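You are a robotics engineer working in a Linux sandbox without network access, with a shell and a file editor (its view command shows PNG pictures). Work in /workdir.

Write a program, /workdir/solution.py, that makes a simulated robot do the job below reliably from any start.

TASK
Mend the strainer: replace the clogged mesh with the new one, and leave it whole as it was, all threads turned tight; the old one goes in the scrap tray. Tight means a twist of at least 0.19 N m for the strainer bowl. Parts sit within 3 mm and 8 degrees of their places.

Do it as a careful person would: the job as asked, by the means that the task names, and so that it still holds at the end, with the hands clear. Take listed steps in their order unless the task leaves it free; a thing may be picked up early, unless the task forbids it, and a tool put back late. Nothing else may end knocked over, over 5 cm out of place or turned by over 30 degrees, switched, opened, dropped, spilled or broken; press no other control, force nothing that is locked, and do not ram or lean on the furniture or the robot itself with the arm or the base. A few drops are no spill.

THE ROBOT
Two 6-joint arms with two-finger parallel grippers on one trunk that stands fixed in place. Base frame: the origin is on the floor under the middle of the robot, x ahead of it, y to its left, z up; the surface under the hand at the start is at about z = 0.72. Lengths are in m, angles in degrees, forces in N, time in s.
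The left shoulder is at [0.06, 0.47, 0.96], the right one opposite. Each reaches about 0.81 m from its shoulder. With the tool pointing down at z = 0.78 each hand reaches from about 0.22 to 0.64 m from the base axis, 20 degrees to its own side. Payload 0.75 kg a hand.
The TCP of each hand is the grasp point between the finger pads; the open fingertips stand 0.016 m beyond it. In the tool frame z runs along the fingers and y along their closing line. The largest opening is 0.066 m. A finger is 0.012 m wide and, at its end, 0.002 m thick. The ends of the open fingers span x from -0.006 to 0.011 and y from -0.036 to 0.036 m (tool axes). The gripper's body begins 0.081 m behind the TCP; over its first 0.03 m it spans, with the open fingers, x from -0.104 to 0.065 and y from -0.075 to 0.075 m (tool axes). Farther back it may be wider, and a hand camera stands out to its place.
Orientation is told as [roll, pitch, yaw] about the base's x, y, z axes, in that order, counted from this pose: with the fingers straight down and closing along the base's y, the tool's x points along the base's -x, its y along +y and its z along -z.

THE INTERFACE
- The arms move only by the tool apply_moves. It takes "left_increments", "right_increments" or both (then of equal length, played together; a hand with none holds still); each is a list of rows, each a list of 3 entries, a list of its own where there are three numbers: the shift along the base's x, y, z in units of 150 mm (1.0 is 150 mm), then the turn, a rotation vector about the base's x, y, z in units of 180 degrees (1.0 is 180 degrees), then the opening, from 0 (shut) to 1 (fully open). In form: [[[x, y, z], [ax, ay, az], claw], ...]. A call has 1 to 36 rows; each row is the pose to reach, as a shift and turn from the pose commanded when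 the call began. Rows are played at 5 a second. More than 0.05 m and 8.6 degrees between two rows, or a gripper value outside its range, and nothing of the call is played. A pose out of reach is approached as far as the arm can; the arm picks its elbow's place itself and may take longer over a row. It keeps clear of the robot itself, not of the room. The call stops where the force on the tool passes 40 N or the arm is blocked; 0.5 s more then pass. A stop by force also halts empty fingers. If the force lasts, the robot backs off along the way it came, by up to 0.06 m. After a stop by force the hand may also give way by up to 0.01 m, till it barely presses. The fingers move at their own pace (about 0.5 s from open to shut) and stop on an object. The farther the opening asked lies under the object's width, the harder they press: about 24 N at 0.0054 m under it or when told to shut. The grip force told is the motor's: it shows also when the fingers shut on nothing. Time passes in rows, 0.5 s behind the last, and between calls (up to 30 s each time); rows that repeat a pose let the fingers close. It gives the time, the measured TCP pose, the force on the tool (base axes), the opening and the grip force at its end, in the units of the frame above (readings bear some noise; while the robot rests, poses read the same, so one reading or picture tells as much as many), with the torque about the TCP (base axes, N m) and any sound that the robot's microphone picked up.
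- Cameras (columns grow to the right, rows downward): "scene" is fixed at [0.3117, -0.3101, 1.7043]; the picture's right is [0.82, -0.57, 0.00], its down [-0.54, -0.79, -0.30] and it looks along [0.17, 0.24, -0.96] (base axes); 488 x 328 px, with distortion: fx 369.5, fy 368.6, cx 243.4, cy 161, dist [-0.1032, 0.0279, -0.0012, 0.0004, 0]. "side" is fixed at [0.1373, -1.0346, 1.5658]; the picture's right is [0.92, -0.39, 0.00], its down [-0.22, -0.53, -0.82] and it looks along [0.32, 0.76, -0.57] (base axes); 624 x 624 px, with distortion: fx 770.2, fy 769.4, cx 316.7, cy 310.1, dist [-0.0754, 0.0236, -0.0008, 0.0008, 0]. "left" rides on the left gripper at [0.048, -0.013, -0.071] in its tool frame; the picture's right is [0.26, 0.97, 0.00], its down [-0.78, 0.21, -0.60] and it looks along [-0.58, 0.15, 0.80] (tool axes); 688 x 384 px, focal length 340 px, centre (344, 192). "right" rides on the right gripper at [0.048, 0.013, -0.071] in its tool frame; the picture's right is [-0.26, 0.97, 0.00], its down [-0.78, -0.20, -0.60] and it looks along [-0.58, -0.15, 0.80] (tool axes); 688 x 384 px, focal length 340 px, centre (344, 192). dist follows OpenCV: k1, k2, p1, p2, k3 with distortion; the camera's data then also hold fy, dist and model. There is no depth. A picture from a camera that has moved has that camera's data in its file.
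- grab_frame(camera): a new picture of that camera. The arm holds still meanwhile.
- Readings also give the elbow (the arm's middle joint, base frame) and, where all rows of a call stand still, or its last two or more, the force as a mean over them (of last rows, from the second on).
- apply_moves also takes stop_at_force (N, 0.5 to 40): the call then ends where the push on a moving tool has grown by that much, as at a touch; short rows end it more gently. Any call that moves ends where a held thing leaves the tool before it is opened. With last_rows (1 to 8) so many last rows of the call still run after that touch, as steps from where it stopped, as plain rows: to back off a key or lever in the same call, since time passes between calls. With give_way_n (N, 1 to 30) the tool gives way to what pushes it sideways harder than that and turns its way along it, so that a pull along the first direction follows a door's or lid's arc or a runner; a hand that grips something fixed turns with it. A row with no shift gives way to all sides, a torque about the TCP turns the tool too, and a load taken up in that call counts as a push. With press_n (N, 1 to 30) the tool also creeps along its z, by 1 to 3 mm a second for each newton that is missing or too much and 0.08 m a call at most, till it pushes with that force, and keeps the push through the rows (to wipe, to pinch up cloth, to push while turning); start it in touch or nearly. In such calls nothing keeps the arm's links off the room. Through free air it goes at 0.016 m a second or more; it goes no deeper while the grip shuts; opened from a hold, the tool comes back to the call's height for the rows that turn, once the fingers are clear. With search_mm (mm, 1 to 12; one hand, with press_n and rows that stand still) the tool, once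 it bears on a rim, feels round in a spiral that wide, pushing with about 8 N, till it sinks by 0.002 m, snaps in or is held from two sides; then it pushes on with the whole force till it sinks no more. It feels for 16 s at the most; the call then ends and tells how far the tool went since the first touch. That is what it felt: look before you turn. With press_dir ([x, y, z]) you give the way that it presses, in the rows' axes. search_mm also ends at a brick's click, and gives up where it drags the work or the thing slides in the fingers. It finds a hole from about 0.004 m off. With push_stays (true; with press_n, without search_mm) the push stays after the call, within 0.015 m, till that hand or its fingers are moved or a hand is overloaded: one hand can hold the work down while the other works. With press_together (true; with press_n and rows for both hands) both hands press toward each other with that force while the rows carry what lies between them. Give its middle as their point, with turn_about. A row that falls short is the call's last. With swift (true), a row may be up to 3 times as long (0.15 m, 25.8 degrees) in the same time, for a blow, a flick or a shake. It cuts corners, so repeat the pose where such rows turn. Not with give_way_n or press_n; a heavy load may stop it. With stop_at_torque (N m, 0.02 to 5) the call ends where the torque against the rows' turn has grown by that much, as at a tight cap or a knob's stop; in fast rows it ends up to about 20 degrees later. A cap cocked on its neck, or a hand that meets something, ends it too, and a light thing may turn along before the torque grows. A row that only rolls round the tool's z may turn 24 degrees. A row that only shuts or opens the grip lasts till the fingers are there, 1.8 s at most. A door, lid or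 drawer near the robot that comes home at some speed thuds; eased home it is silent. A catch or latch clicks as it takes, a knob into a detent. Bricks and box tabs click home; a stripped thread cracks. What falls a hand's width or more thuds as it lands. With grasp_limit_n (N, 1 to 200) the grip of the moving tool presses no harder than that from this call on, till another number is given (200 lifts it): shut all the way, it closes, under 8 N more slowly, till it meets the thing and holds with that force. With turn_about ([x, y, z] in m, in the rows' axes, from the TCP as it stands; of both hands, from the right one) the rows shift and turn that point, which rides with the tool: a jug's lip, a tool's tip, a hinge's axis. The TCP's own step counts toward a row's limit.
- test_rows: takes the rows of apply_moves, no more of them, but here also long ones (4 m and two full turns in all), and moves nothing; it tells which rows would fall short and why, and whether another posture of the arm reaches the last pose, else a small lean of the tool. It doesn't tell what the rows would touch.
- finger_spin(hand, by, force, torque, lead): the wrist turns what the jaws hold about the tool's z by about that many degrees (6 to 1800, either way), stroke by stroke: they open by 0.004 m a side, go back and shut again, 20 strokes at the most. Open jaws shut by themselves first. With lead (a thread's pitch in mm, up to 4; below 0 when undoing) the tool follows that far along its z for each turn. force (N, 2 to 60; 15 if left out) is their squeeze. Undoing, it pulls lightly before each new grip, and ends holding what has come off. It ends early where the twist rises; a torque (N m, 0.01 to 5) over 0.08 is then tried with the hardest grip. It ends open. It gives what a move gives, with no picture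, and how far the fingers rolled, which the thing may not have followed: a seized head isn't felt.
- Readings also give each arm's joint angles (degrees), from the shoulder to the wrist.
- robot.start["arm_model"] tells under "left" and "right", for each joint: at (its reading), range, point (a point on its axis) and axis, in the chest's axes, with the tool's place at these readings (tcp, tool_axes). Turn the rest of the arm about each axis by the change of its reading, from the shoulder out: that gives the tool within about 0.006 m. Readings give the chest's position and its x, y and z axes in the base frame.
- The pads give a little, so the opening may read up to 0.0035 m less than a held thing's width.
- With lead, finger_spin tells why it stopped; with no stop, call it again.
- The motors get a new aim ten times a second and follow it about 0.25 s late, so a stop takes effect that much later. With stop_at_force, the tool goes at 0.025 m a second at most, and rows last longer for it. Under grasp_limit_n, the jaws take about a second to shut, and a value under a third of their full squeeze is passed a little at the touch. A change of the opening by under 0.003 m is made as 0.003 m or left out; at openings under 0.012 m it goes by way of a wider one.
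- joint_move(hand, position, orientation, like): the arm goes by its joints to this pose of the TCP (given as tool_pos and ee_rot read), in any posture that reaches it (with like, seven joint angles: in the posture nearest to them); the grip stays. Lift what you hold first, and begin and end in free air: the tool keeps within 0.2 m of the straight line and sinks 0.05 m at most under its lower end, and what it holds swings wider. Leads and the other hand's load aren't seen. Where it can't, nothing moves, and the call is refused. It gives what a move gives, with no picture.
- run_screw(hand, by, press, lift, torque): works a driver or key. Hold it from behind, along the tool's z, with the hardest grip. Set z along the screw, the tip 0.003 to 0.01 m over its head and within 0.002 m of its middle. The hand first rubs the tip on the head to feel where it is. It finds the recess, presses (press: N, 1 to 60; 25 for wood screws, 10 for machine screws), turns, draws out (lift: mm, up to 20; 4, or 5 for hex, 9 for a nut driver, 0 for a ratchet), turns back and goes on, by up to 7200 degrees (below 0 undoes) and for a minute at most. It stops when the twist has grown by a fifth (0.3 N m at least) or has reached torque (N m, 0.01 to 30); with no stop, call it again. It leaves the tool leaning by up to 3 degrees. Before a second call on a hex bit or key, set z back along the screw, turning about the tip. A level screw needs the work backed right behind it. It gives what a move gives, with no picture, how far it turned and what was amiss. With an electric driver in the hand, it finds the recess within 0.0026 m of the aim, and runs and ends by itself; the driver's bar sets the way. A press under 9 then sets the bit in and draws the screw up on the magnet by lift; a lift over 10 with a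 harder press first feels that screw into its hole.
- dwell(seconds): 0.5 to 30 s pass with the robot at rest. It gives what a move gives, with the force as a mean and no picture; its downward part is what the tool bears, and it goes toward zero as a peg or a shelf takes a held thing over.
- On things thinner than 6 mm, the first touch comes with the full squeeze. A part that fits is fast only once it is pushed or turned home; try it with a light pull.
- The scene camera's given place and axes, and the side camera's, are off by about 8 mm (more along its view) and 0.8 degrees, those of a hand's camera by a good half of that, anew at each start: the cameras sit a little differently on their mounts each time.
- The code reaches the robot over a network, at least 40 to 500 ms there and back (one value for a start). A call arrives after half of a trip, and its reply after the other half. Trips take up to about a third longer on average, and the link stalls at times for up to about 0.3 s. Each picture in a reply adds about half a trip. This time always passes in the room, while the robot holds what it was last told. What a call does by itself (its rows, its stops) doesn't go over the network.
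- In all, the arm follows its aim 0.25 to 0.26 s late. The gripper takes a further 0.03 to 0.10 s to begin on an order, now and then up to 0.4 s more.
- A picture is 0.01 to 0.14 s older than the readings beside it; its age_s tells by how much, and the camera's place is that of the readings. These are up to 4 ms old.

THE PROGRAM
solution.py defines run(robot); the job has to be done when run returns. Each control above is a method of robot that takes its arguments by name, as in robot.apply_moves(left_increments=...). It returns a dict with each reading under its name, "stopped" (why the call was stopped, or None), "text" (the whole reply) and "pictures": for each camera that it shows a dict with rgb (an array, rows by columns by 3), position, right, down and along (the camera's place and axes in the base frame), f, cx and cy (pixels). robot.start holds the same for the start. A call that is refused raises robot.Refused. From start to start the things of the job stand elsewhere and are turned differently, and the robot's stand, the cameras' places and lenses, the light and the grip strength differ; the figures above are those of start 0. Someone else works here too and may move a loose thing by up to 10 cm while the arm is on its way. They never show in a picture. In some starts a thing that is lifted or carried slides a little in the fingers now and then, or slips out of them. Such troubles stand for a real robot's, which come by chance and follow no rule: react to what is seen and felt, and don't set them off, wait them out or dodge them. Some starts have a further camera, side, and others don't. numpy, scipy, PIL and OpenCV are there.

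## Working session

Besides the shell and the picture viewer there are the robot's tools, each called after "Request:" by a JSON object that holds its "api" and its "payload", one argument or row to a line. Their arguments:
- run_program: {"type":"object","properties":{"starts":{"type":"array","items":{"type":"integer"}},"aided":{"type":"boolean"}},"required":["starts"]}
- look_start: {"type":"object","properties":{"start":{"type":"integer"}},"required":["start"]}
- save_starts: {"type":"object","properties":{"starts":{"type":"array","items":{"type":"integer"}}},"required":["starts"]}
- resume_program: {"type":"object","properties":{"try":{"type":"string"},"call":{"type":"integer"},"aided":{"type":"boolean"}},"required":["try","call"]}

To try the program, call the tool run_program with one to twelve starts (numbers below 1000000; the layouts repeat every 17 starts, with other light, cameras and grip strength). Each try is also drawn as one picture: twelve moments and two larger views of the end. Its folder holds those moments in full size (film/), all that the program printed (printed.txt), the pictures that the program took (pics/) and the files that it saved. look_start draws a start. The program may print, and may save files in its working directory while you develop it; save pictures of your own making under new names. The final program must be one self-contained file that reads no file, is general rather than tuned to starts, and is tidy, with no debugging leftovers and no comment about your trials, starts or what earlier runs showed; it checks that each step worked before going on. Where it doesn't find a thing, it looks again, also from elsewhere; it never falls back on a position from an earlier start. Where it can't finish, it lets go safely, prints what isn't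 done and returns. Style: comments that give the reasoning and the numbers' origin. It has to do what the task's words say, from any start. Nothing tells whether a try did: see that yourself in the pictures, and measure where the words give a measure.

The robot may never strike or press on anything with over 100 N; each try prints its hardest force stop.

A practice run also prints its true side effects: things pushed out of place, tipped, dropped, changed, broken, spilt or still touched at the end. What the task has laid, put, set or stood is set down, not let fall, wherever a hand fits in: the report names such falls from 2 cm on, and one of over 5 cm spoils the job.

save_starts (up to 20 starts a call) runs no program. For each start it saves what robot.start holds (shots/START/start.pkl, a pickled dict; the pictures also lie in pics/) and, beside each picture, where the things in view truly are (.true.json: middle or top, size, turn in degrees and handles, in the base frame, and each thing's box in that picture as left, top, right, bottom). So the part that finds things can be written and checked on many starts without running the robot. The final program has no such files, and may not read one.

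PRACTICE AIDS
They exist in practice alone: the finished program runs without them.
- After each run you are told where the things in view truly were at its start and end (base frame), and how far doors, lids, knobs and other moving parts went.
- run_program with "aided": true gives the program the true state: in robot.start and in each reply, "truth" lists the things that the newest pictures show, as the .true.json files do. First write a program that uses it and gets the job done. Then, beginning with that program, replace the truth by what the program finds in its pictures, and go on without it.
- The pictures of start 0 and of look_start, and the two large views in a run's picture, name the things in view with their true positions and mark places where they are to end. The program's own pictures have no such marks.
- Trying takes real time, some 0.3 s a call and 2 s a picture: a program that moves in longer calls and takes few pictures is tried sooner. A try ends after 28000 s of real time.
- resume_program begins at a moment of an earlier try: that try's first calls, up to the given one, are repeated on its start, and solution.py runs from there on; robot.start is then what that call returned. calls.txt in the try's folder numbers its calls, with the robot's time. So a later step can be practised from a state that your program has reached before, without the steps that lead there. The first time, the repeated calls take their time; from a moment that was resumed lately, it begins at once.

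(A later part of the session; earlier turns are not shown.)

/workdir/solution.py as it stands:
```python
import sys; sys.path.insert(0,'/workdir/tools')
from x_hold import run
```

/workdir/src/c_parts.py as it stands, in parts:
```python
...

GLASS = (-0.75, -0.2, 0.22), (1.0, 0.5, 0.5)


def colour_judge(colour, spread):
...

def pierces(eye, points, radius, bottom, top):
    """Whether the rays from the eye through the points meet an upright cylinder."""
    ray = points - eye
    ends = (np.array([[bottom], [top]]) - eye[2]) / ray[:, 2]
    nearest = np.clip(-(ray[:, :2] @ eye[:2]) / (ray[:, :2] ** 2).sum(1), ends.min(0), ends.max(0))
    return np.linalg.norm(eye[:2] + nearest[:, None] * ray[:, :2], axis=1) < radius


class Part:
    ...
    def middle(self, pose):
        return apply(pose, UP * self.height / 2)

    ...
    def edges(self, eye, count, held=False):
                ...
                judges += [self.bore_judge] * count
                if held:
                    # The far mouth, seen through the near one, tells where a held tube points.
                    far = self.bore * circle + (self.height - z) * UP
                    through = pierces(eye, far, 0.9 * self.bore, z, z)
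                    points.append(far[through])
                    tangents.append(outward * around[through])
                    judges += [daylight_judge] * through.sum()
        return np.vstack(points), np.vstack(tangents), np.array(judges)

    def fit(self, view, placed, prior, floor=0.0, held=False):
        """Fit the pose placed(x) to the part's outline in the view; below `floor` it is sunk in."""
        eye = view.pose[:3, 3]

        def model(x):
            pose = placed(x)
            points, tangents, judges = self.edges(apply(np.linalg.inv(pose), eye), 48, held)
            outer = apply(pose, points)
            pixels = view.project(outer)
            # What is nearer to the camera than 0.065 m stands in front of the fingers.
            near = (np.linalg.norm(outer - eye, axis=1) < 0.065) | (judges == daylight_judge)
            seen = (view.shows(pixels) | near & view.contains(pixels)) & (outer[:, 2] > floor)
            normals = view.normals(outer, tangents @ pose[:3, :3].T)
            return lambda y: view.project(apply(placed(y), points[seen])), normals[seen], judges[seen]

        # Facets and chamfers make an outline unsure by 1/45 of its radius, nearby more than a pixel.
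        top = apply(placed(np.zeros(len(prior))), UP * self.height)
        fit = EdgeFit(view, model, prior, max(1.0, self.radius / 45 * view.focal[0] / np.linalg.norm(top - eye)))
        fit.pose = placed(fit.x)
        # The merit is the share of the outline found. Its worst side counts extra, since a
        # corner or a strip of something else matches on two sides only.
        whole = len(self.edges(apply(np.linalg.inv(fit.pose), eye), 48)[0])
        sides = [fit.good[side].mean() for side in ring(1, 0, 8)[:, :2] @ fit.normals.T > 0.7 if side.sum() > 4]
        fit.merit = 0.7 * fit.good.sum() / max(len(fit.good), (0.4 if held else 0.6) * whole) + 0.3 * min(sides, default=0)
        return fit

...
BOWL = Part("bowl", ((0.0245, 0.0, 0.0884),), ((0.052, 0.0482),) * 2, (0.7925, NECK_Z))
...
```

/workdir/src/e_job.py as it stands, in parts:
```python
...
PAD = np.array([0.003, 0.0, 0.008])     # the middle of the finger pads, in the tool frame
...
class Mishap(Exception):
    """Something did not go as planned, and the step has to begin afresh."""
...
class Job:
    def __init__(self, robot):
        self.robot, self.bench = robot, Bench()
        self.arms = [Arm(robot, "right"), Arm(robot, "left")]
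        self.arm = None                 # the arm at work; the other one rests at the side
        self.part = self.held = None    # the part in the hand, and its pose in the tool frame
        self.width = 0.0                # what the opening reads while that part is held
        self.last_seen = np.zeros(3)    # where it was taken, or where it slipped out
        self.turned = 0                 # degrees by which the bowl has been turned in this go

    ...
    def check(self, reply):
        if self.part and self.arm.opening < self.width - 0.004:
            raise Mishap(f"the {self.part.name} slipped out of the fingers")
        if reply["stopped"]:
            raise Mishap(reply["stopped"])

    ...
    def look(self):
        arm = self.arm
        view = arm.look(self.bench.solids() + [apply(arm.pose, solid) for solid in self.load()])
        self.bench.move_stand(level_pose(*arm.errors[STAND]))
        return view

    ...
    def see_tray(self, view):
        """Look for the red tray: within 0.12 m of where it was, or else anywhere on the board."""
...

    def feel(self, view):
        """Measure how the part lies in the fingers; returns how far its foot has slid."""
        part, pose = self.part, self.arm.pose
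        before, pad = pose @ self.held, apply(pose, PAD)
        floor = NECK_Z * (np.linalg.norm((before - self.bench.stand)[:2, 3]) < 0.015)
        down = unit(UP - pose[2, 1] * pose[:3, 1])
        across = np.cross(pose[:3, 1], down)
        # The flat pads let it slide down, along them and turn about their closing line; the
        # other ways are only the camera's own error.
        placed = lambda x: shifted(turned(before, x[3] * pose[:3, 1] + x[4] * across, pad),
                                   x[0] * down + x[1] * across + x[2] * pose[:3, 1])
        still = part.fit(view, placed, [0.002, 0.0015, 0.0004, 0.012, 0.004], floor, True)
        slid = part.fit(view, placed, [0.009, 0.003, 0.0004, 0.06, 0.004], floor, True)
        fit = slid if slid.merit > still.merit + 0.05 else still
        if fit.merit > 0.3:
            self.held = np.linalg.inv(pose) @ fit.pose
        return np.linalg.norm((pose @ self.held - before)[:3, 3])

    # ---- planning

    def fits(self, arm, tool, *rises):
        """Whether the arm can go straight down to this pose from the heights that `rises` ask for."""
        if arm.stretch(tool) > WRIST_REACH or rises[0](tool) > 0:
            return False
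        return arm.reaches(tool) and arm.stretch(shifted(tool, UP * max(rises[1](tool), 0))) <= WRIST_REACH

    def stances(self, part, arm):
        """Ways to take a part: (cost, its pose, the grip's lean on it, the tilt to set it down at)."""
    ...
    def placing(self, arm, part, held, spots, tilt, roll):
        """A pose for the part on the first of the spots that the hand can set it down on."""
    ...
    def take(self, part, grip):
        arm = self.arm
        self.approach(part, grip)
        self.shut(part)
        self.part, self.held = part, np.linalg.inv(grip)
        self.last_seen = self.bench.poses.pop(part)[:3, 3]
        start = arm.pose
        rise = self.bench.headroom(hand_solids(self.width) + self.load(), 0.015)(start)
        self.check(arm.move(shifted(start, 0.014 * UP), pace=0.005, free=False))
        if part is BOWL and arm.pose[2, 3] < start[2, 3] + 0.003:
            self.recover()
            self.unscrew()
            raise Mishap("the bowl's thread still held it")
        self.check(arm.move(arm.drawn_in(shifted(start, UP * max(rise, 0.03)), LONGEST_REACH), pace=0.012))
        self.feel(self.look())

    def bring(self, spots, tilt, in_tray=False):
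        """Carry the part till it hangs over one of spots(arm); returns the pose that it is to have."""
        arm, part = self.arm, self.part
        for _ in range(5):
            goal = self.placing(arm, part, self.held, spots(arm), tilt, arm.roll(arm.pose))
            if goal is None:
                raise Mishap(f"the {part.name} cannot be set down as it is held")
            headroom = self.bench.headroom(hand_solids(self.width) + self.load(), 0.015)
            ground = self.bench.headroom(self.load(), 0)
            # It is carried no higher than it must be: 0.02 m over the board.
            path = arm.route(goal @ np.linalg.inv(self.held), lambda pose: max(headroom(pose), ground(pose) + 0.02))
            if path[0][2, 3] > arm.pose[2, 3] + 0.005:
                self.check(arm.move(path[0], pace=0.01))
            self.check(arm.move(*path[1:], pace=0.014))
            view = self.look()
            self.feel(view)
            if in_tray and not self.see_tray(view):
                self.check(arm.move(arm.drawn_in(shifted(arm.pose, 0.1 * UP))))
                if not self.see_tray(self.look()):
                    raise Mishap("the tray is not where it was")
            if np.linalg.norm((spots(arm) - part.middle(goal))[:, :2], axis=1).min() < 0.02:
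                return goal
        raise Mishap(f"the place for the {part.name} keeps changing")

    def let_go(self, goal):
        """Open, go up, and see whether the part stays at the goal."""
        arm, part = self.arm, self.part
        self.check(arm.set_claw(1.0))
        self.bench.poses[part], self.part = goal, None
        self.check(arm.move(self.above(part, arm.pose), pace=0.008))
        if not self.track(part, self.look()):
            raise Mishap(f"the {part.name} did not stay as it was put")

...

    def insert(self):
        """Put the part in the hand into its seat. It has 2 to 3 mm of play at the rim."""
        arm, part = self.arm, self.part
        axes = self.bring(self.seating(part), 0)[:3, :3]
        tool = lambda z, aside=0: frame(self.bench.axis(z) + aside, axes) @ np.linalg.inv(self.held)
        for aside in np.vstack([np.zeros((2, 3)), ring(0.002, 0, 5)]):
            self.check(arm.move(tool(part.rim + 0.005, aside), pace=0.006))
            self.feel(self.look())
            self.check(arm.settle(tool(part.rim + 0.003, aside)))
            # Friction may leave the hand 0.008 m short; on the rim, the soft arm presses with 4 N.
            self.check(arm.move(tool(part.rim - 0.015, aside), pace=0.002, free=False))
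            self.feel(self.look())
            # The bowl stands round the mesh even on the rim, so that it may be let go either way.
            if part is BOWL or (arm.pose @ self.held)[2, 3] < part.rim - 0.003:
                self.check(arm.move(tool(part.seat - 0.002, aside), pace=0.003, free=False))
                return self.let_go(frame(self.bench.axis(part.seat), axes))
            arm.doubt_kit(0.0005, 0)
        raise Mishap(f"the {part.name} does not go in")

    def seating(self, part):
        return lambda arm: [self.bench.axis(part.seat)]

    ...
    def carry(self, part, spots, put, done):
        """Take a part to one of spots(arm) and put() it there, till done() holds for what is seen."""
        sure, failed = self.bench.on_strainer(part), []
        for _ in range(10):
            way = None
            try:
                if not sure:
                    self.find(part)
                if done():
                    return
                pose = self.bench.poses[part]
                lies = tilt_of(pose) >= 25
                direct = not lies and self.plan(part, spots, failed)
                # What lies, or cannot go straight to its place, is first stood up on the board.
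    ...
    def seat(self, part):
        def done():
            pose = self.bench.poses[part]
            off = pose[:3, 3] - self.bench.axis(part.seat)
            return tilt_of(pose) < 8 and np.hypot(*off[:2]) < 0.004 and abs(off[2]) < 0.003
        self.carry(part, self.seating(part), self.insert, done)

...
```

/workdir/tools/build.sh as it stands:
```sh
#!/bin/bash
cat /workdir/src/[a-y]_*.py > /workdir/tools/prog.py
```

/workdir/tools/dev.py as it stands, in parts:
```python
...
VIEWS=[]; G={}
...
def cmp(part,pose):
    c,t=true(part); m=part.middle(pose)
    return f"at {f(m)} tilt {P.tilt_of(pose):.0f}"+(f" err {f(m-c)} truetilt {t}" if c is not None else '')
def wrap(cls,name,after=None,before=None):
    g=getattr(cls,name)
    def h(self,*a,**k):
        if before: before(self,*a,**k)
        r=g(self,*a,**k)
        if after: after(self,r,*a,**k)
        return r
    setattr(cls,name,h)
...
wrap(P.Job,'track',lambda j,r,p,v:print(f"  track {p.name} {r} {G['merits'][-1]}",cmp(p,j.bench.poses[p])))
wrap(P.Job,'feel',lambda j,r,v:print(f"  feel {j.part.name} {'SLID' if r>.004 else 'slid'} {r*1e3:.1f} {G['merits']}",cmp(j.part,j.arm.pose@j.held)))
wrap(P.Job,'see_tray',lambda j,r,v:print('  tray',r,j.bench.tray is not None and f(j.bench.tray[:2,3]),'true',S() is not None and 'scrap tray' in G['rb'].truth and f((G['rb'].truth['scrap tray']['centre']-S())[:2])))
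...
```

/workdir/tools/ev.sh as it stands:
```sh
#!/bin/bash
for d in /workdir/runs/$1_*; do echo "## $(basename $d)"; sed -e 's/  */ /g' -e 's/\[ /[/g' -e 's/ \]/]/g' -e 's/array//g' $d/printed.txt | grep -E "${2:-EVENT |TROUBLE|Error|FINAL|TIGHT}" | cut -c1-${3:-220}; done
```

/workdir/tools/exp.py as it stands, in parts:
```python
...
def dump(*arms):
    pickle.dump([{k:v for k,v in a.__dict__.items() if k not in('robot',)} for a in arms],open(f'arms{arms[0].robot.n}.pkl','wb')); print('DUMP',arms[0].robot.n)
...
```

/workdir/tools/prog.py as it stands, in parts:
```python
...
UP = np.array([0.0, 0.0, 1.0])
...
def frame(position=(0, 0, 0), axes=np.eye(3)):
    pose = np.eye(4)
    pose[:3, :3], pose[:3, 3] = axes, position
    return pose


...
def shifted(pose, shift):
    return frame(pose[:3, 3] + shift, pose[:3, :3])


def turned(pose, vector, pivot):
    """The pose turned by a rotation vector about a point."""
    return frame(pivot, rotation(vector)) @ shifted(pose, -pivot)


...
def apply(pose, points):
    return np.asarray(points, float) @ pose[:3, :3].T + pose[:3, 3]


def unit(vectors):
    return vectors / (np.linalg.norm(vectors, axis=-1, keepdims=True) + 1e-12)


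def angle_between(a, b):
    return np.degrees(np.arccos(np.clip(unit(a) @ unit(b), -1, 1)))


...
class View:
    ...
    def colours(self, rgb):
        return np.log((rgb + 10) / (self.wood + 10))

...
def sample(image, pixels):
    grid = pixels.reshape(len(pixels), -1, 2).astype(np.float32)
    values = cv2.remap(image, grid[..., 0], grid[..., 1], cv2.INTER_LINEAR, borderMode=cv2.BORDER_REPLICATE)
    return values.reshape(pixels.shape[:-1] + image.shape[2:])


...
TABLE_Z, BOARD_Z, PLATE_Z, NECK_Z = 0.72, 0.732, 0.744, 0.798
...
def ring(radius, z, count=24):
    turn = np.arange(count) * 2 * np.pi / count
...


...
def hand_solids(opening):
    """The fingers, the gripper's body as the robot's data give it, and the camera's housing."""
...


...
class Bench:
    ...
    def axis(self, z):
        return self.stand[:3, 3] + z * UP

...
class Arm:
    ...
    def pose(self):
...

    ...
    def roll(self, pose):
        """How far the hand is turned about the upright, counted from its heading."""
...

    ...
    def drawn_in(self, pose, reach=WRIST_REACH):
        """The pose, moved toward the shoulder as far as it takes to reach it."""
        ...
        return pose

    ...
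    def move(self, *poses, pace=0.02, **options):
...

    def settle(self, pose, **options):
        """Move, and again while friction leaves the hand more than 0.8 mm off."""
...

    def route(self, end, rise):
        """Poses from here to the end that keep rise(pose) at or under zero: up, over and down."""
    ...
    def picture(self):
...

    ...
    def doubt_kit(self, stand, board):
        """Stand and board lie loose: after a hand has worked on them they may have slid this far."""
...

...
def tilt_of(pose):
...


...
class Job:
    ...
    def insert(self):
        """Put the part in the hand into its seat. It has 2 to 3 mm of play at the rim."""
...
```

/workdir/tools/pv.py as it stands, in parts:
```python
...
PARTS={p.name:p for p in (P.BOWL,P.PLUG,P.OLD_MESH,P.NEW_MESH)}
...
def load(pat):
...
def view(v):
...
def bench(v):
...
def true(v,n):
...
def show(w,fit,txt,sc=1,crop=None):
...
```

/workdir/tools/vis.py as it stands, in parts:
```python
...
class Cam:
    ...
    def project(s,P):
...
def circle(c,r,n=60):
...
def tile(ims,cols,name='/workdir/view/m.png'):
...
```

```bash
cd /workdir; cat > /tmp/b2.py <<'E'
import sys; sys.path.insert(0,'/workdir/tools')
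from pv import *
from vis import tile
# mean radial profile of brightness across the far arc of the foot, for circles r=.0245 at heights z
V=[v for p in ('028','030','033') for v in load(p) if v['part']=='bowl' and v['tag'] in('take','main','bring') and v['fits'] and v['fits'][-1][2]>.55]
print(len(V))
zs=np.arange(-.008,.03,.001); out=[]
for v in V:
    w=view(v); pose=v['tool']@v['held']; eye=P.apply(np.linalg.inv(pose),w.pose[:3,3])
    c=P.ring(1,0,72); far=c[(c@eye/np.hypot(*eye[:2]))<-.8]
    pts=far[None]*.0245+zs[:,None,None]*P.UP
    px=w.project(P.apply(pose,pts)); col=w.colours(P.sample(w.image,px)).mean(-1).mean(1); out.append(col-col[-5:].mean())
out=np.array(out)
for z,m,s in zip(zs,np.median(out,0),out.std(0)): print('%.0f %.2f %.2f'%(z*1e3,m,s),end=' | ')
ims=[]
for v in V[::len(V)//8][:8]:
    w=view(v); pose=v['tool']@v['held']
    im=cv2.resize(np.ascontiguousarray(w.picture['rgb'][:,:,::-1]),None,fx=2,fy=2,interpolation=cv2.INTER_CUBIC); im=(255*(im/255.)**.75).astype(np.uint8)
    for z,colr in ((0,(0,255,0)),(.008,(0,0,255))):
        px=w.project(P.apply(pose,P.ring(.0245,z,36)))
        for p in px: cv2.circle(im,tuple(((p+.5)*2).astype(int)),1,colr,-1)
    c=np.clip((px.mean(0)*2).astype(int),190,np.array(im.shape[1::-1])-190); ims.append(im[c[1]-190:c[1]+190,c[0]-190:c[0]+190].copy())
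tile(ims,4)
E
python3 /tmp/b2.py
```

```text
102
-8 0.08 0.14 | -7 0.07 0.15 | -6 0.04 0.15 | -5 0.03 0.16 | -4 0.00 0.16 | -3 -0.03 0.17 | -2 -0.03 0.17 | -1 -0.02 0.16 | 0 -0.02 0.16 | 1 -0.01 0.16 | 2 -0.02 0.17 | 3 -0.07 0.18 | 4 -0.18 0.20 | 5 -0.32 0.20 | 6 -0.39 0.18 | 7 -0.41 0.16 | 8 -0.41 0.15 | 9 -0.41 0.15 | 10 -0.41 0.15 | 11 -0.40 0.16 | 12 -0.40 0.17 | 13 -0.39 0.17 | 14 -0.39 0.17 | 15 -0.38 0.17 | 16 -0.34 0.17 | 17 -0.21 0.17 | 18 -0.10 0.15 | 19 -0.02 0.10 | 20 -0.01 0.06 | 21 -0.01 0.03 | 22 -0.01 0.03 | 23 -0.01 0.02 | 24 -0.00 0.02 | 25 -0.00 0.01 | 26 -0.00 0.01 | 27 0.00 0.00 | 28 0.00 0.01 | 29 0.00 0.01 | 
```

View /workdir/view/m.png

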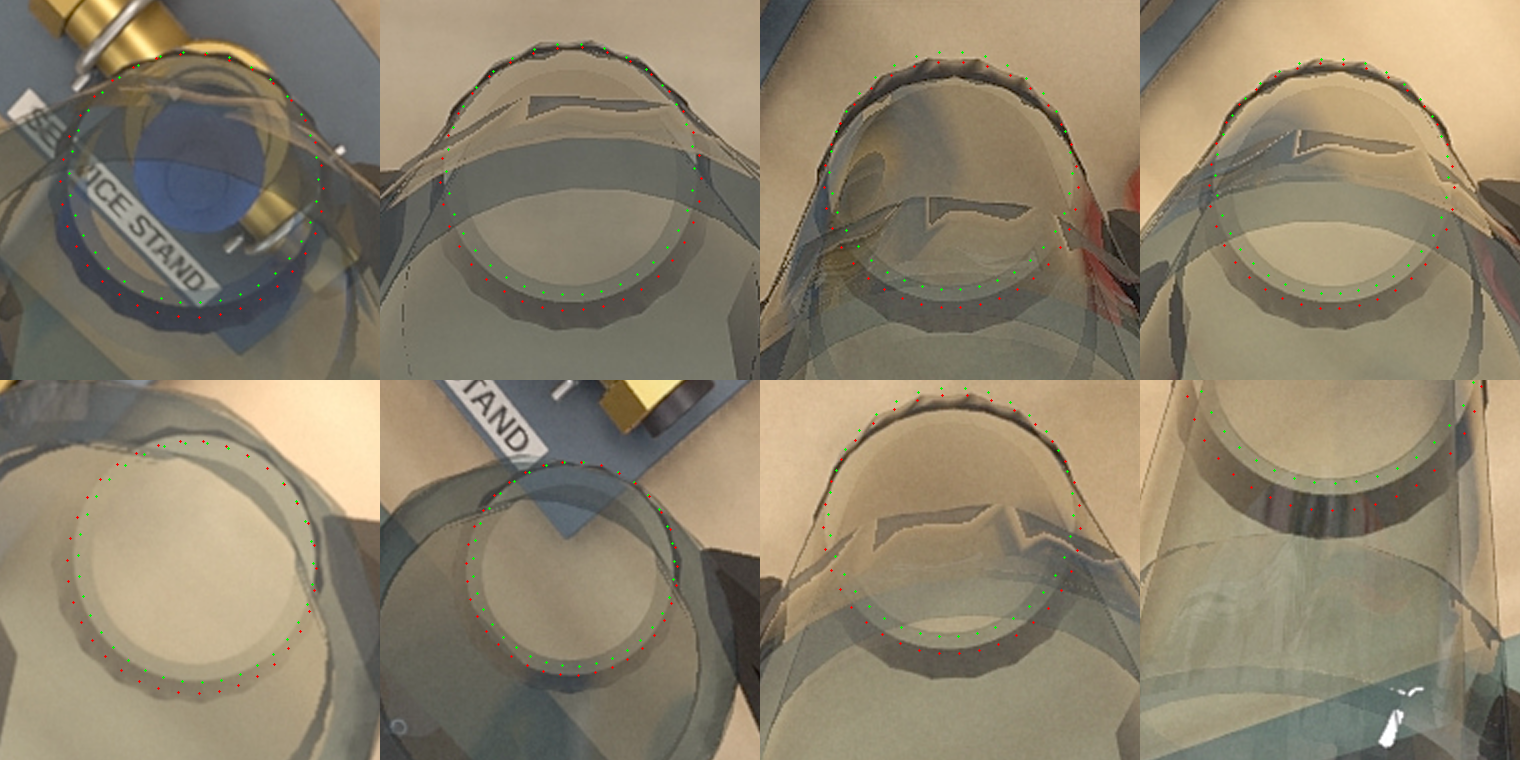

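```bash
cd /workdir; python3 - <<'E'
import re
p='src/c_parts.py'; s=open(p).read()
s=s.replace('''def pierces(''','''def collar_judge(inner, outer):
    """For the far side of that collar, which shows through the glass."""
    darker = np.clip((outer - inner).mean(-1) - 0.05, 0, None)
    return darker / (darker + 0.15)


def pierces(''')
s=s.replace('''GLASS = (-0.75, -0.2, 0.22), (1.0, 0.5, 0.5)
''','''GLASS = (-0.75, -0.2, 0.22), (1.0, 0.5, 0.5)
COLLAR = (0.0045, 0.017)                # the heights between which the bowl's collar sits
''')
s=s.replace('''        return np.vstack(points), np.vstack(tangents), np.array(judges)

    def fit(''','''        if held and self.judge is glass_judge:
            far = circle @ eye < 0
            for z, outward in zip(COLLAR, (-1, 1)):
                points.append(self.radius * circle[far] + z * UP)
                tangents.append(outward * around[far])
                judges += [collar_judge] * far.sum()
        return np.vstack(points), np.vstack(tangents), np.array(judges)

    def fit(''')
open(p,'w').write(s)
E
tools/build.sh; cat > /tmp/f1.py <<'E'
import sys; sys.path.insert(0,'/workdir/tools')
from pv import *
from vis import tile
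def hyp(part,w,tool,before,floor,starts,prior):
    pad=P.apply(tool,P.PAD); down=P.unit(P.UP-tool[2,1]*tool[:3,1]); across=np.cross(tool[:3,1],down); out=[]
    for s,t in starts:
        placed=lambda x:P.turned(P.shifted(before,(x[0]-s)*down+x[1]*across+x[2]*tool[:3,1]),(x[3]+t)*tool[:3,1]+x[4]*across,pad)
        out.append(part.fit(w,placed,prior,floor,True))
    return out
if __name__=='__main__':
    ims=[]
    V=list(load('030_start209'))
    for i in (48,49,50,51):
        v=V[i]; w=view(v); before=v['tool']@V[48]['held']
        st=[(s,t) for s in (0,.012,.024,.036) for t in np.arange(-3,4)*.2]
        F=hyp(P.BOWL,w,v['tool'],before,0,st,[.005,.003,.0004,.08,.004]); o=np.argsort([-f.merit for f in F])
        c,t=true(v,'bowl')
        print(i,t,[(round(F[k].merit,2),np.round((P.BOWL.middle(F[k].pose)-c)*1e3).tolist(),round(P.tilt_of(F[k].pose))) for k in o[:6]])
        ims.append(show(w,F[o[0]],str(i)))
    tile(ims,2)
E
python3 /tmp/f1.py
```

```text
48 0 [(np.float64(0.55), [-1.0, -1.0, -1.0], 2), (np.float64(0.53), [-0.0, -1.0, -1.0], 1), (np.float64(0.53), [-1.0, -1.0, -1.0], 1), (np.float64(0.53), [-1.0, -1.0, -2.0], 1), (np.float64(0.52), [-1.0, -1.0, -2.0], 2), (np.float64(0.51), [-0.0, -0.0, -1.0], 1)]
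49 15 [(np.float64(0.36), [-1.0, 3.0, 0.0], 14), (np.float64(0.35), [-1.0, 4.0, 1.0], 14), (np.float64(0.33), [-1.0, 3.0, 0.0], 14), (np.float64(0.3), [-1.0, 3.0, 0.0], 14), (np.float64(0.29), [-1.0, 3.0, 0.0], 14), (np.float64(0.29), [-1.0, 3.0, -0.0], 14)]
50 31 [(np.float64(0.44), [5.0, 23.0, 58.0], 16), (np.float64(0.43), [-4.0, -2.0, 2.0], 38), (np.float64(0.43), [-2.0, 3.0, -2.0], 28), (np.float64(0.42), [-2.0, 2.0, -1.0], 29), (np.float64(0.4), [-4.0, -2.0, 2.0], 38), (np.float64(0.4), [-2.0, 2.0, -1.0], 29)]
51 40 [(np.float64(0.42), [7.0, 20.0, -8.0], 2), (np.float64(0.41), [7.0, 19.0, -8.0], 2), (np.float64(0.39), [7.0, 19.0, -8.0], 2), (np.float64(0.39), [-1.0, 4.0, -3.0], 29), (np.float64(0.37), [7.0, 19.0, -8.0], 2), (np.float64(0.37), [6.0, 19.0, -9.0], 2)]
```

View /workdir/view/m.png

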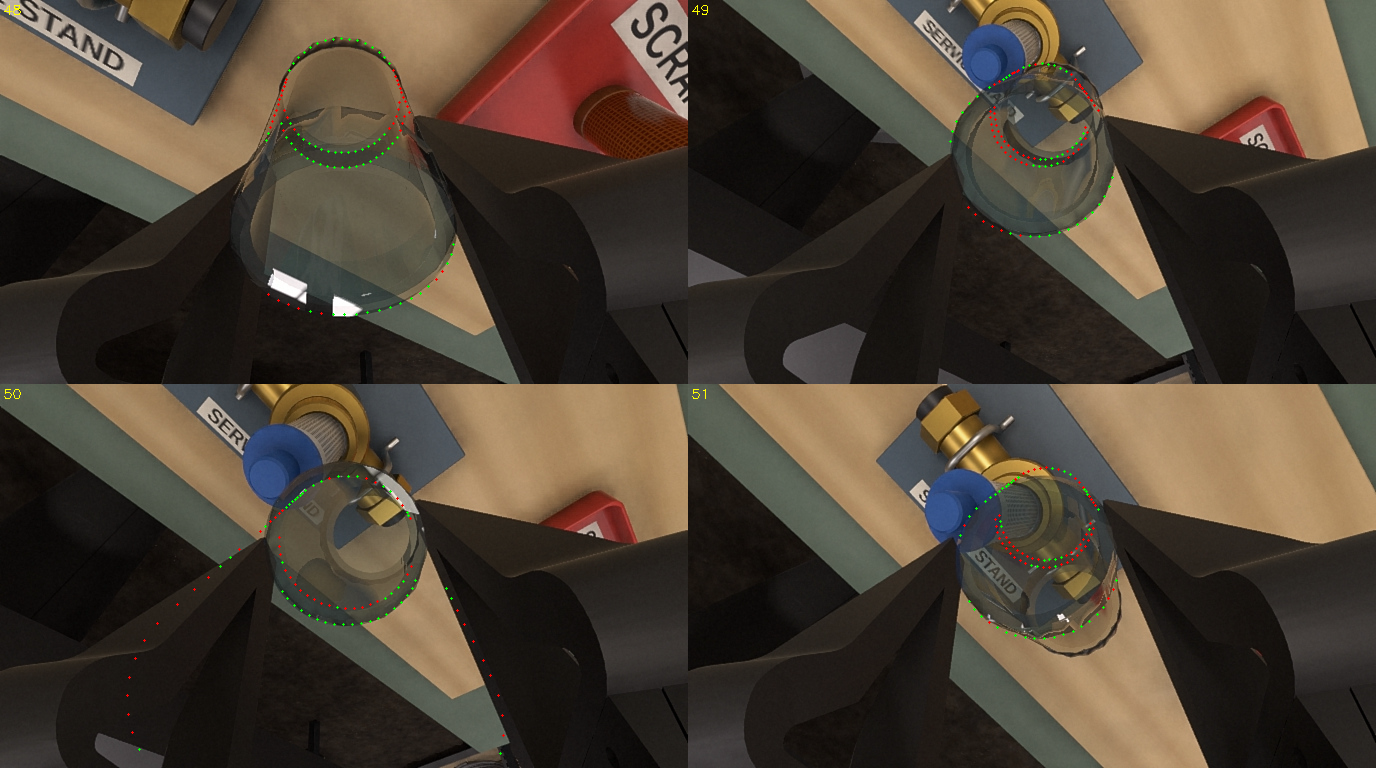

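```bash
cd /workdir; cat > /tmp/f2.py <<'E'
import sys; sys.path.insert(0,'/workdir/tools'); sys.path.insert(0,'/tmp')
from pv import *
from f1 import hyp
from multiprocessing import Pool
def one(v):
    part=PARTS[v['part']]; c,t=true(v,v['part'])
    if c is None or t>60: return None
    w=view(v); good=v['tool']@v['held']
    if np.linalg.norm(part.middle(good)-c)>.005: return None
    floor=P.NECK_Z*(np.linalg.norm((good-v['stand'])[:2,3])<.015)
    h=P.apply(np.linalg.inv(good),P.apply(v['tool'],P.PAD))[2]
    slide=max(0,h-part.holds[0][0]); before=P.shifted(good,P.UP*slide)
    still=hyp(part,w,v['tool'],before,floor,[(0,0)],[0.002,0.0015,0.0004,0.012,0.004])[0]
    st=[(s,t) for s in np.arange(0,part.height-part.holds[0][0]+.004,.01) for t in (0,-.2,.2)]
    F=hyp(part,w,v['tool'],before,floor,st,[.004,.002,.0004,.06,.004])
    d=lambda f:(f.merit,f.good.mean() if len(f.good) else 0,f.good.sum(),len(f.good),np.linalg.norm((f.pose-good)[:3,3])*1e3,P.angle_between(f.pose[:3,2],good[:3,2]),(before-f.pose)[2,3]*1e3)
    return v['id'],v['tag'],part.name,slide,d(still),[d(f) for f in F]
if __name__=='__main__':
    V=[v for p in ('028','030','033') for v in load(p) if v['part']]
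    R=[r for r in Pool(2).map(one,V) if r]; pickle.dump(R,open('/tmp/f2.pkl','wb')); print(len(V),len(R))
E
time python3 /tmp/f2.py; cat > /tmp/f3.py <<'E'
import pickle,numpy as np
R=pickle.load(open('/tmp/f2.pkl','rb'))
for key,nm in ((lambda d:d[0],'merit'),(lambda d:d[1]*min(1,d[3]/25),'share'),(lambda d:d[2]/np.sqrt(max(d[3],1))/10,'z')):
  for margin in (.05,.1,.15):
    out=[]
    for name in ('bowl','new mesh','clogged mesh','plug'):
        fp=n=tp=m=0; bad=[]
        for id,tag,p,slide,still,F in R:
            if p!=name: continue
            F=[f for f in F if f[6]>-6]; b=max(F,key=key); ch=b if key(b)>key(still)+margin else still
            wrong=ch[4]>5 or ch[5]>6
            if slide<.006: n+=1; fp+=wrong
            else: m+=1; tp+=not wrong
        out.append(f'{name}: fp {fp}/{n} tp {tp}/{m}')
    print(nm,margin,' | '.join(out))
E
python3 /tmp/f3.py
```

```text
487 480
merit 0.05 bowl: fp 9/112 tp 61/72 | new mesh: fp 2/90 tp 57/60 | clogged mesh: fp 2/36 tp 0/0 | plug: fp 15/110 tp 0/0
merit 0.1 bowl: fp 6/112 tp 61/72 | new mesh: fp 1/90 tp 57/60 | clogged mesh: fp 0/36 tp 0/0 | plug: fp 6/110 tp 0/0
merit 0.15 bowl: fp 2/112 tp 61/72 | new mesh: fp 0/90 tp 57/60 | clogged mesh: fp 0/36 tp 0/0 | plug: fp 3/110 tp 0/0
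share 0.05 bowl: fp 12/112 tp 61/72 | new mesh: fp 1/90 tp 57/60 | clogged mesh: fp 0/36 tp 0/0 | plug: fp 13/110 tp 0/0
share 0.1 bowl: fp 4/112 tp 61/72 | new mesh: fp 1/90 tp 57/60 | clogged mesh: fp 0/36 tp 0/0 | plug: fp 4/110 tp 0/0
share 0.15 bowl: fp 2/112 tp 61/72 | new mesh: fp 0/90 tp 57/60 | clogged mesh: fp 0/36 tp 0/0 | plug: fp 2/110 tp 0/0
z 0.05 bowl: fp 3/112 tp 61/72 | new mesh: fp 1/90 tp 57/60 | clogged mesh: fp 0/36 tp 0/0 | plug: fp 6/110 tp 0/0
z 0.1 bowl: fp 1/112 tp 61/72 | new mesh: fp 1/90 tp 57/60 | clogged mesh: fp 0/36 tp 0/0 | plug: fp 1/110 tp 0/0
z 0.15 bowl: fp 1/112 tp 61/72 | new mesh: fp 0/90 tp 57/60 | clogged mesh: fp 0/36 tp 0/0 | plug: fp 0/110 tp 0/0
real	2m35.395s
user	5m7.469s
sys	0m0.262s
```

```bash
cd /workdir; cat > /tmp/f3.py <<'E'
import pickle,numpy as np
R=pickle.load(open('/tmp/f2.pkl','rb'))
key=lambda d:d[2]/np.sqrt(max(d[3],1))/10
fm=lambda d:'(%d/%d %.0fmm %.0fdeg dn%.0f)'%d[2:]
gains=[]
for id,tag,p,slide,still,F in R:
    F=[f for f in F if f[6]>-6]; b=max(F,key=key); ch=b if key(b)>key(still)+.08 else still
    if ch[4]>5 or ch[5]>6: print(id,tag,p,'%.0f'%(slide*1e3),fm(still),fm(b),'%.2f'%(key(b)-key(still)))
    elif slide>.006: gains.append(key(b)-key(still))
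print(np.round(np.sort(gains)[:12],2))
for name in ('bowl','new mesh','clogged mesh','plug'):
    print(name,np.round(np.percentile([r[4][1] for r in R if r[2]==name and r[3]<.006],[0,5,25,50]),2), np.round(np.percentile([r[4][1] for r in R if r[2]==name and r[3]>.006] or [0],[50,75,95,100]),2))
E
python3 /tmp/f3.py
```

```text
030_start207#52 insert plug 1 (19/33 1mm 0deg dn0) (23/28 2mm 11deg dn2) 0.10
030_start207#60 insert bowl 0 (32/86 1mm 0deg dn1) (41/87 6mm 4deg dn1) 0.09
030_start208#37 insert new mesh 0 (73/90 2mm 1deg dn-0) (85/92 7mm 9deg dn-0) 0.12
030_start213#62 insert bowl 3 (34/95 0mm 0deg dn3) (53/96 7mm 5deg dn3) 0.19
033_start222#53 main bowl 23 (31/104 18mm 0deg dn5) (79/99 5mm 1deg dn18) 0.49
033_start228#35 main bowl 24 (32/112 30mm 0deg dn-6) (77/101 6mm 5deg dn24) 0.46
033_start228#38 bring bowl 26 (28/110 30mm 0deg dn-4) (64/100 10mm 7deg dn20) 0.37
033_start228#69 take new mesh 24 (21/108 17mm 0deg dn7) (85/110 7mm 3deg dn24) 0.61
033_start228#70 main new mesh 22 (20/64 22mm 0deg dn0) (76/108 5mm 3deg dn23) 0.48
033_start231#34 main bowl 26 (31/116 30mm 0deg dn-4) (71/100 8mm 4deg dn24) 0.42
033_start231#35 main bowl 25 (34/119 22mm 0deg dn3) (78/100 7mm 5deg dn23) 0.47
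033_start231#36 main bowl 24 (36/114 18mm 0deg dn6) (70/100 7mm 5deg dn23) 0.36
033_start231#37 bring bowl 24 (30/118 24mm 0deg dn-0) (60/98 6mm 5deg dn23) 0.33
033_start231#54 main bowl 20 (30/101 16mm 0deg dn4) (76/91 6mm 5deg dn19) 0.50
033_start231#55 main bowl 19 (33/109 24mm 1deg dn-4) (80/92 6mm 5deg dn19) 0.52
033_start231#78 main new mesh 23 (29/70 16mm 0deg dn7) (77/112 5mm 3deg dn25) 0.38
033_start234#49 main bowl 28 (20/111 28mm 1deg dn-0) (61/103 7mm 4deg dn31) 0.41
033_start234#50 main bowl 32 (15/113 31mm 0deg dn1) (65/103 6mm 4deg dn31) 0.50
[-0.01  0.    0.    0.    0.01  0.01  0.01  0.01  0.02  0.02  0.02  0.02]
bowl [0.31 0.37 0.51 0.66] [0.3  0.59 0.73 0.79]
new mesh [0.64 0.69 0.79 0.86] [0.26 0.73 0.85 0.92]
clogged mesh [0.72 0.76 0.79 0.82] [0. 0. 0. 0.]
plug [0.58 0.86 0.96 1.  ] [0. 0. 0. 0.]
```

```bash
cd /workdir; python3 - <<'E'
import pickle,numpy as np
R=pickle.load(open('/tmp/f2.pkl','rb'))
print([(r[0],r[2],round(r[3]*1e3),round(r[4][1],2),round(r[4][4],1)) for r in R if r[4][1]>.6 and r[4][4]>3.5])
p='src/e_job.py'; s=open(p).read()
a=s.index('    def feel(self, view):'); b=s.index('    # ---- planning')
s=s[:a]+'''    def feel(self, view):
        """Measure how the part lies in the fingers."""
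        part, pose = self.part, self.arm.pose
        before, pad = pose @ self.held, apply(pose, PAD)
        floor = NECK_Z * (np.linalg.norm((before - self.bench.stand)[:2, 3]) < 0.015)
        down = -unit(UP - pose[2, 1] * pose[:3, 1])
        ways = np.array([down, np.cross(pose[:3, 1], down), pose[:3, 1]])

        def fit_near(slide, turn, spread):
            # The flat pads let it slide down, along them and turn about their closing line; the
            # other ways are only the camera's own error.
            placed = lambda x: turned(shifted(before, slide * down + x[:3] @ ways), (turn + x[3]) * ways[2] + x[4] * ways[1], pad)
            return part.fit(view, placed, spread, floor, True)

        fit = fit_near(0, 0, [0.002, 0.0015, 0.0004, 0.012, 0.004])
        if fit.share < 0.75:
            # It may have slid by anything up to its whole length over the pads. Such a fit has to
            # find clearly more of the outline, by the square root of the number of points.
            left = apply(before, part.cloud)[:, 2].max() - pad[2]
            slid = [fit_near(slide, turn, [0.004, 0.002, 0.0004, 0.06, 0.004])
                    for slide in np.arange(0, max(left, 0) + 0.004, 0.01) for turn in (0, -0.2, 0.2)]
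            fit = max([fit] + [each for each in slid if (each.pose - before)[2, 3] < 0.006],
                      key=lambda each: each.share * np.sqrt(len(each.good)) + (each is fit))
        if fit.share > 0.4:
            self.held = np.linalg.inv(pose) @ fit.pose

'''+s[b:]
s=s.replace('''        self.width = 0.0                # what''','''        self.first_held = None          # that pose when it was taken
        self.width = 0.0                # what''')
s=s.replace('''        self.part, self.held = part, np.linalg.inv(grip)
''','''        self.part = part
        self.held = self.first_held = np.linalg.inv(grip)
''')
a=s.index('    def bring(self'); b=s.index('    def let_go(')
s=s[:a]+'''    def bring(self, spots, tilt, in_tray=False, short=0.0):
        """Carry the part till it hangs over one of spots(arm), or `short` of it; gives the pose that it is to have."""
        arm, part = self.arm, self.part
        for _ in range(5):
            goal = self.placing(arm, part, self.held, spots(arm), tilt, arm.roll(arm.pose))
            if goal is None:
                raise Mishap(f"the {part.name} cannot be set down as it is held")
            headroom = self.bench.headroom(hand_solids(self.width) + self.load(), 0.015)
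            ground = self.bench.headroom(self.load(), 0)
            # It is carried no higher than it must be: 0.02 m over the board.
            path = arm.route(goal @ np.linalg.inv(self.held), lambda pose: max(headroom(pose), ground(pose) + 0.02))
            if path[0][2, 3] > arm.pose[2, 3] + 0.005:
                self.check(arm.move(path[0], pace=0.01))
            self.check(arm.move(*[pose for pose in path if np.linalg.norm((pose - path[-1])[:2, 3]) >= short][1:] or path[:1], pace=0.014))
            view = self.look()
            self.feel(view)
            if in_tray and not self.see_tray(view):
                self.check(arm.move(arm.drawn_in(shifted(arm.pose, 0.1 * UP))))
                if not self.see_tray(self.look()):
                    raise Mishap("the tray is not where it was")
            if np.linalg.norm((spots(arm) - part.middle(goal))[:, :2], axis=1).min() < 0.02:
                return goal
        raise Mishap(f"the place for the {part.name} keeps changing")

'''+s[b:]
a=s.index('    def insert(self'); b=s.index('    def seating(')
s=s[:a]+'''    def check_grip(self):
        """A part that has slid or turned far in the fingers is better set down and taken anew."""
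        moved = np.linalg.inv(self.first_held) @ self.held
        pad = apply(np.linalg.inv(self.held), PAD)
        if np.linalg.norm(apply(moved, pad) - pad) > 0.012 or tilt_of(moved) > 12:
            raise Mishap(f"the {self.part.name} has slid in the fingers")

    def level_over_seat(self):
        """The height of the held part's foot, once it is found to be upright on the strainer's axis."""
        pose = self.arm.pose @ self.held
        if np.linalg.norm((pose - self.bench.stand)[:2, 3]) > 0.009 or tilt_of(pose) > 12:
            raise Mishap(f"the {self.part.name} hangs askew over the strainer")
        return pose[2, 3]

    def insert(self):
        """Put the part in the hand into its seat. It has 2 to 3 mm of play at the rim."""
        arm, part = self.arm, self.part
        # Hanging lower than thought it would hit the strainer, so it halts just clear of that.
        for short in (part.radius + 0.03, 0):
            self.check_grip()
            axes = self.bring(self.seating(part), 0, short=short)[:3, :3]
        tool = lambda z, aside=0: frame(self.bench.axis(z) + aside, axes) @ np.linalg.inv(self.held)
        self.check(arm.settle(tool(self.level_over_seat())))
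        for aside in np.vstack([np.zeros((2, 3)), ring(0.002, 0, 5)]):
            self.check(arm.move(tool(part.rim + 0.005, aside), pace=0.006))
            self.feel(self.look())
            self.level_over_seat()
            self.check(arm.settle(tool(part.rim + 0.003, aside)))
            # Friction may leave the hand 0.008 m short; on the rim, the soft arm presses with 4 N.
            self.check(arm.move(tool(part.rim - 0.015, aside), pace=0.002, free=False))
            self.feel(self.look())
            # The bowl stands round the mesh even on the rim, so that it may be let go there too.
            if self.level_over_seat() < part.rim + (0.006 if part is BOWL else -0.003):
                self.check(arm.move(tool(part.seat - 0.002, aside), pace=0.003, free=False))
                return self.let_go(frame(self.bench.axis(part.seat), axes))
            arm.doubt_kit(0.0005, 0)
        raise Mishap(f"the {part.name} does not go in")

'''+s[b:]
s=s.replace('''            way = None
            try:''','''            try:''')
open(p,'w').write(s)
p='src/c_parts.py'; s=open(p).read()
s=s.replace('''        fit.pose = placed(fit.x)
''','''        fit.pose, fit.share = placed(fit.x), fit.good.sum() / max(len(fit.good), 20)
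''')
s=s.replace('''max(len(fit.good), (0.4 if held else 0.6) * whole)''','''max(len(fit.good), 0.6 * whole)''')
open(p,'w').write(s)
p='tools/dev.py'; s=open(p).read()
old=[l for l in s.split('\n') if l.startswith("wrap(P.Job,'feel'")][0]
s=s.replace(old,'''def felt(j,r,v):
    d=np.linalg.norm((j.held-G['h0'])[:3,3]); now=j.arm.pose@j.held
    best=min(VIEWS[-1]['fits'],key=lambda x:np.abs(x[1]-now).sum()); VIEWS[-1]['fits']=[best]; VIEWS[-1]['held']=j.held
    print(f"  feel {j.part.name} {'SLID' if d>.006 else 'slid'} {d*1e3:.1f} share {(best[3][1]>.25).mean() if best[3] else 0:.2f}",cmp(j.part,now))
wrap(P.Job,'feel',felt,lambda j,v:G.update(h0=j.held))''')
open(p,'w').write(s)
E
tools/build.sh; cp tools/wrapper.txt solution.py; python3 -c "
import sys; sys.path.insert(0,'tools'); import dev"
```

```text
[('028_start171#38', 'new mesh', 0, np.float64(0.82), np.float64(4.0)), ('030_start208#30', 'clogged mesh', 2, np.float64(0.88), np.float64(3.9))]
```

Request:
{"api": "run_program", "payload": {
  "starts": [209,163,238,247],
  "aided": true
}}

```text
start 209: the program ran to its end; ended at 986 s after 335 calls; force stops 0; side effects: none; picture: runs/034_start209/film.png
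truly, at the start (base frame, m): new mesh middle [0.447, 0.204, 0.765], turned -56.0 degrees; mesh plug middle [0.463, -0.08, 0.852], turned -90.0 degrees; strainer bowl middle [0.463, -0.08, 0.831], turned -90.0 degrees; clogged mesh middle [0.463, -0.08, 0.815], turned -90.0 degrees; scrap tray top [0.533, -0.33, 0.736], turned -90.0 degrees; strainer stand middle [0.463, -0.08, 0.765], turned -90.0 degrees; scrap tray middle [0.533, -0.33, 0.744], turned -90.0 degrees; strainer kit board middle [0.503, -0.08, 0.732], turned -90.0 degrees
truly, at the end (base frame, m): new mesh middle [0.463, -0.079, 0.815], turned -89.0 degrees; mesh plug middle [0.463, -0.079, 0.852], turned -162.0 degrees; strainer bowl middle [0.463, -0.08, 0.831], turned -45.0 degrees; clogged mesh middle [0.532, -0.328, 0.769], turned -119.0 degrees; scrap tray top [0.533, -0.33, 0.736], turned -90.0 degrees; scrap tray middle [0.533, -0.33, 0.744], turned -90.0 degrees; red thermometer middle [0.598, 0.496, 0.743], turned -90.0 degrees; blue thermometer middle [0.598, 0.424, 0.743], turned -90.0 degrees; square parts block middle [0.629, 0.46, 0.733], turned -90.0 degrees; air vent middle [0.66, 0.424, 0.762], turned -90.0 degrees

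start 163: the program ran to its end; ended at 926 s after 332 calls; force stops 0; side effects: none; picture: runs/034_start163/film.png
truly, at the start (base frame, m): new mesh middle [0.547, 0.312, 0.765], turned -143.0 degrees; mesh plug middle [0.463, 0.07, 0.852], turned -90.0 degrees; strainer bowl middle [0.463, 0.07, 0.831], turned -90.0 degrees; clogged mesh middle [0.463, 0.07, 0.815], turned -90.0 degrees; scrap tray top [0.533, -0.18, 0.736], turned -90.0 degrees; strainer stand middle [0.463, 0.07, 0.765], turned -90.0 degrees; strainer kit board middle [0.503, 0.07, 0.732], turned -90.0 degrees; scrap tray middle [0.533, -0.18, 0.744], turned -90.0 degrees
truly, at the end (base frame, m): new mesh middle [0.462, 0.072, 0.815], turned -170.0 degrees; mesh plug middle [0.462, 0.072, 0.852], turned 139.0 degrees; strainer bowl middle [0.461, 0.072, 0.831], turned -34.0 degrees; clogged mesh middle [0.533, -0.179, 0.769], turned -113.0 degrees; scrap tray top [0.533, -0.18, 0.736], turned -90.0 degrees; blue thermometer middle [0.598, 0.574, 0.743], turned -90.0 degrees; red thermometer middle [0.598, 0.646, 0.743], turned -90.0 degrees; air vent middle [0.66, 0.574, 0.762], turned -90.0 degrees; square parts block middle [0.629, 0.61, 0.733], turned -90.0 degrees; blue valve cap middle [0.583, 0.715, 0.735], turned -90.0 degrees; air vent middle [0.66, 0.646, 0.762], turned -90.0 degrees

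start 238: the program ran to its end; ended at 450 s after 107 calls; force stops 0; side effects: none; picture: runs/034_start238/film.png
truly, at the start (base frame, m): new mesh middle [0.463, 0.127, 0.765], turned 154.0 degrees; mesh plug middle [0.513, -0.08, 0.852], turned -90.0 degrees; strainer bowl middle [0.513, -0.08, 0.831], turned -90.0 degrees; clogged mesh middle [0.513, -0.08, 0.815], turned -90.0 degrees; scrap tray top [0.583, -0.33, 0.736], turned -90.0 degrees; strainer stand middle [0.513, -0.08, 0.765], turned -90.0 degrees; strainer kit board middle [0.553, -0.08, 0.732], turned -90.0 degrees
truly, at the end (base frame, m): new mesh middle [0.463, 0.127, 0.765], turned 154.0 degrees; mesh plug middle [0.513, -0.08, 0.852], turned -90.0 degrees; strainer bowl middle [0.513, -0.08, 0.831], turned -90.0 degrees; clogged mesh middle [0.513, -0.08, 0.815], turned -90.0 degrees; scrap tray top [0.583, -0.33, 0.736], turned -90.0 degrees; scrap tray middle [0.583, -0.33, 0.744], turned -90.0 degrees; red thermometer middle [0.648, 0.496, 0.743], turned -90.0 degrees; blue valve cap middle [0.633, 0.565, 0.735], turned -90.0 degrees; blue thermometer middle [0.648, 0.424, 0.743], turned -90.0 degrees; blue valve cap middle [0.633, 0.63, 0.735], turned -90.0 degrees

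start 247: the program ran to its end; ended at 1301 s after 455 calls; force stops 0; side effects: none; picture: runs/034_start247/film.png
truly, at the start (base frame, m): new mesh middle [0.449, 0.17, 0.765], turned 36.0 degrees; mesh plug middle [0.463, -0.03, 0.852], turned -90.0 degrees; strainer bowl middle [0.463, -0.03, 0.831], turned -90.0 degrees; clogged mesh middle [0.463, -0.03, 0.815], turned -90.0 degrees; scrap tray top [0.533, -0.28, 0.736], turned -90.0 degrees; strainer stand middle [0.463, -0.03, 0.765], turned -90.0 degrees; scrap tray middle [0.533, -0.28, 0.744], turned -90.0 degrees; strainer kit board middle [0.503, -0.03, 0.732], turned -90.0 degrees
truly, at the end (base frame, m): new mesh middle [0.464, -0.029, 0.815], turned 23.0 degrees; mesh plug middle [0.464, -0.028, 0.852], turned 41.0 degrees; strainer bowl middle [0.463, -0.029, 0.831], turned 147.0 degrees; clogged mesh middle [0.533, -0.277, 0.769], turned -116.0 degrees; scrap tray top [0.534, -0.279, 0.736], turned -90.0 degrees; blue thermometer middle [0.598, 0.474, 0.743], turned -90.0 degrees; red thermometer middle [0.598, 0.546, 0.743], turned -90.0 degrees; scrap tray middle [0.534, -0.279, 0.744], turned -90.0 degrees; square parts block middle [0.629, 0.51, 0.733], turned -90.0 degrees; air vent middle [0.66, 0.474, 0.762], turned -90.0 degrees; air vent middle [0.66, 0.546, 0.762], turned -90.0 degrees
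```

```bash
cd /workdir; tools/ev.sh 034 'Trying|Giving|CRASH|SLID|NONE|THREAD -1|STOP|track.*False|END' 190; sed -e 's/  */ /g' runs/034_start209/printed.txt | awk '/PLAN bowl/{n++} n>=2' | grep -E 'feel|PLAN|bring|Try|track' | head -30 | cut -c1-160
```

```text
## 034_start163
THREAD -1 (np.True_, np.True_) turned 1086
END cpu 15 calls 332 views 68
## 034_start209
THREAD -1 (np.True_, np.True_) turned 1096
END cpu 13 calls 335 views 70
## 034_start238
Giving up: the new mesh is nowhere to be seen. Not done: find the kit; unscrew the bowl; take the bowl off; take the plug off; put the clogged mesh in the scrap tray; put the new mesh in; pu
END cpu 51 calls 107 views 32
## 034_start247
THREAD -1 (np.True_, np.True_) turned 1087
END cpu 27 calls 455 views 96
PLAN bowl right lean 0 roll -160 tilt 0 spot [-0.2 1.4 792.5]
 track bowl True 0.62 at [4.1 -129.6 777.2] tilt 0 err [1.1 2.4 1.2] truetilt 0
 feel bowl slid 0.9 share 0.61 at [2.1 -131.2 804.2] tilt 0 err [1.1 0.8 0.2] truetilt 0
 go c233 t711 bring [0.4 -133.5 865.5] miss [-0.1 0.0 -1.5] F [0.8 0.5 -2.7] w 0.0477 st 0.479 lag [-0.0 -1.7 -0.2] 
 go c234 t716 bring [-0.8 -56.4 941.2] miss [0.0 -1.6 -2.1] F [5.4 4.1 0.3] w 0.0477 st 0.543 lag [0.0 -1.7 -0.4] 
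look#53 c235 bring right 73/73 ok chg [0.4 0.8 -0.1] stand [-0.2 1.3] true [0.0 0.0] -90.0
 feel bowl slid 0.3 share 0.66 at [1.4 -54.8 922.1] tilt 1 err [0.4 2.2 0.1] truetilt 0
 go c236 t721 bring [-1.8 -1.4 946.4] miss [0.4 -0.0 -0.7] F [-3.0 -3.2 -2.2] w 0.0477 st 0.578 lag [-0.1 -1.8 -0.2] 
look#54 c237 bring right 112/112 ok chg [-0.9 0.1 -0.2] stand [-0.3 1.3] true [0.0 0.0] -90.0
 feel bowl slid 0.1 share 0.66 at [-0.8 1.3 928.6] tilt 0 err [0.2 2.3 -0.4] truetilt 0
 feel bowl slid 0.0 share 0.38 at [-0.2 1.1 847.7] tilt 0 err [-0.2 2.1 -1.3] truetilt 0
 feel bowl slid 0.0 share 0.32 at [0.5 2.5 835.1] tilt 0 err [0.5 2.5 -1.9] truetilt 0
 track bowl True 0.63 at [0.5 2.1 836.4] tilt 0 err [0.5 2.1 -0.6] truetilt 0
 track bowl True 0.75 at [-2.4 0.3 830.1] tilt 0 err [-2.4 0.3 -0.9] truetilt 0
 track clogged mesh True 0.64 at [68.1 -248.6 770.9] tilt 0 err [-0.9 -0.6 1.9] truetilt 0
```

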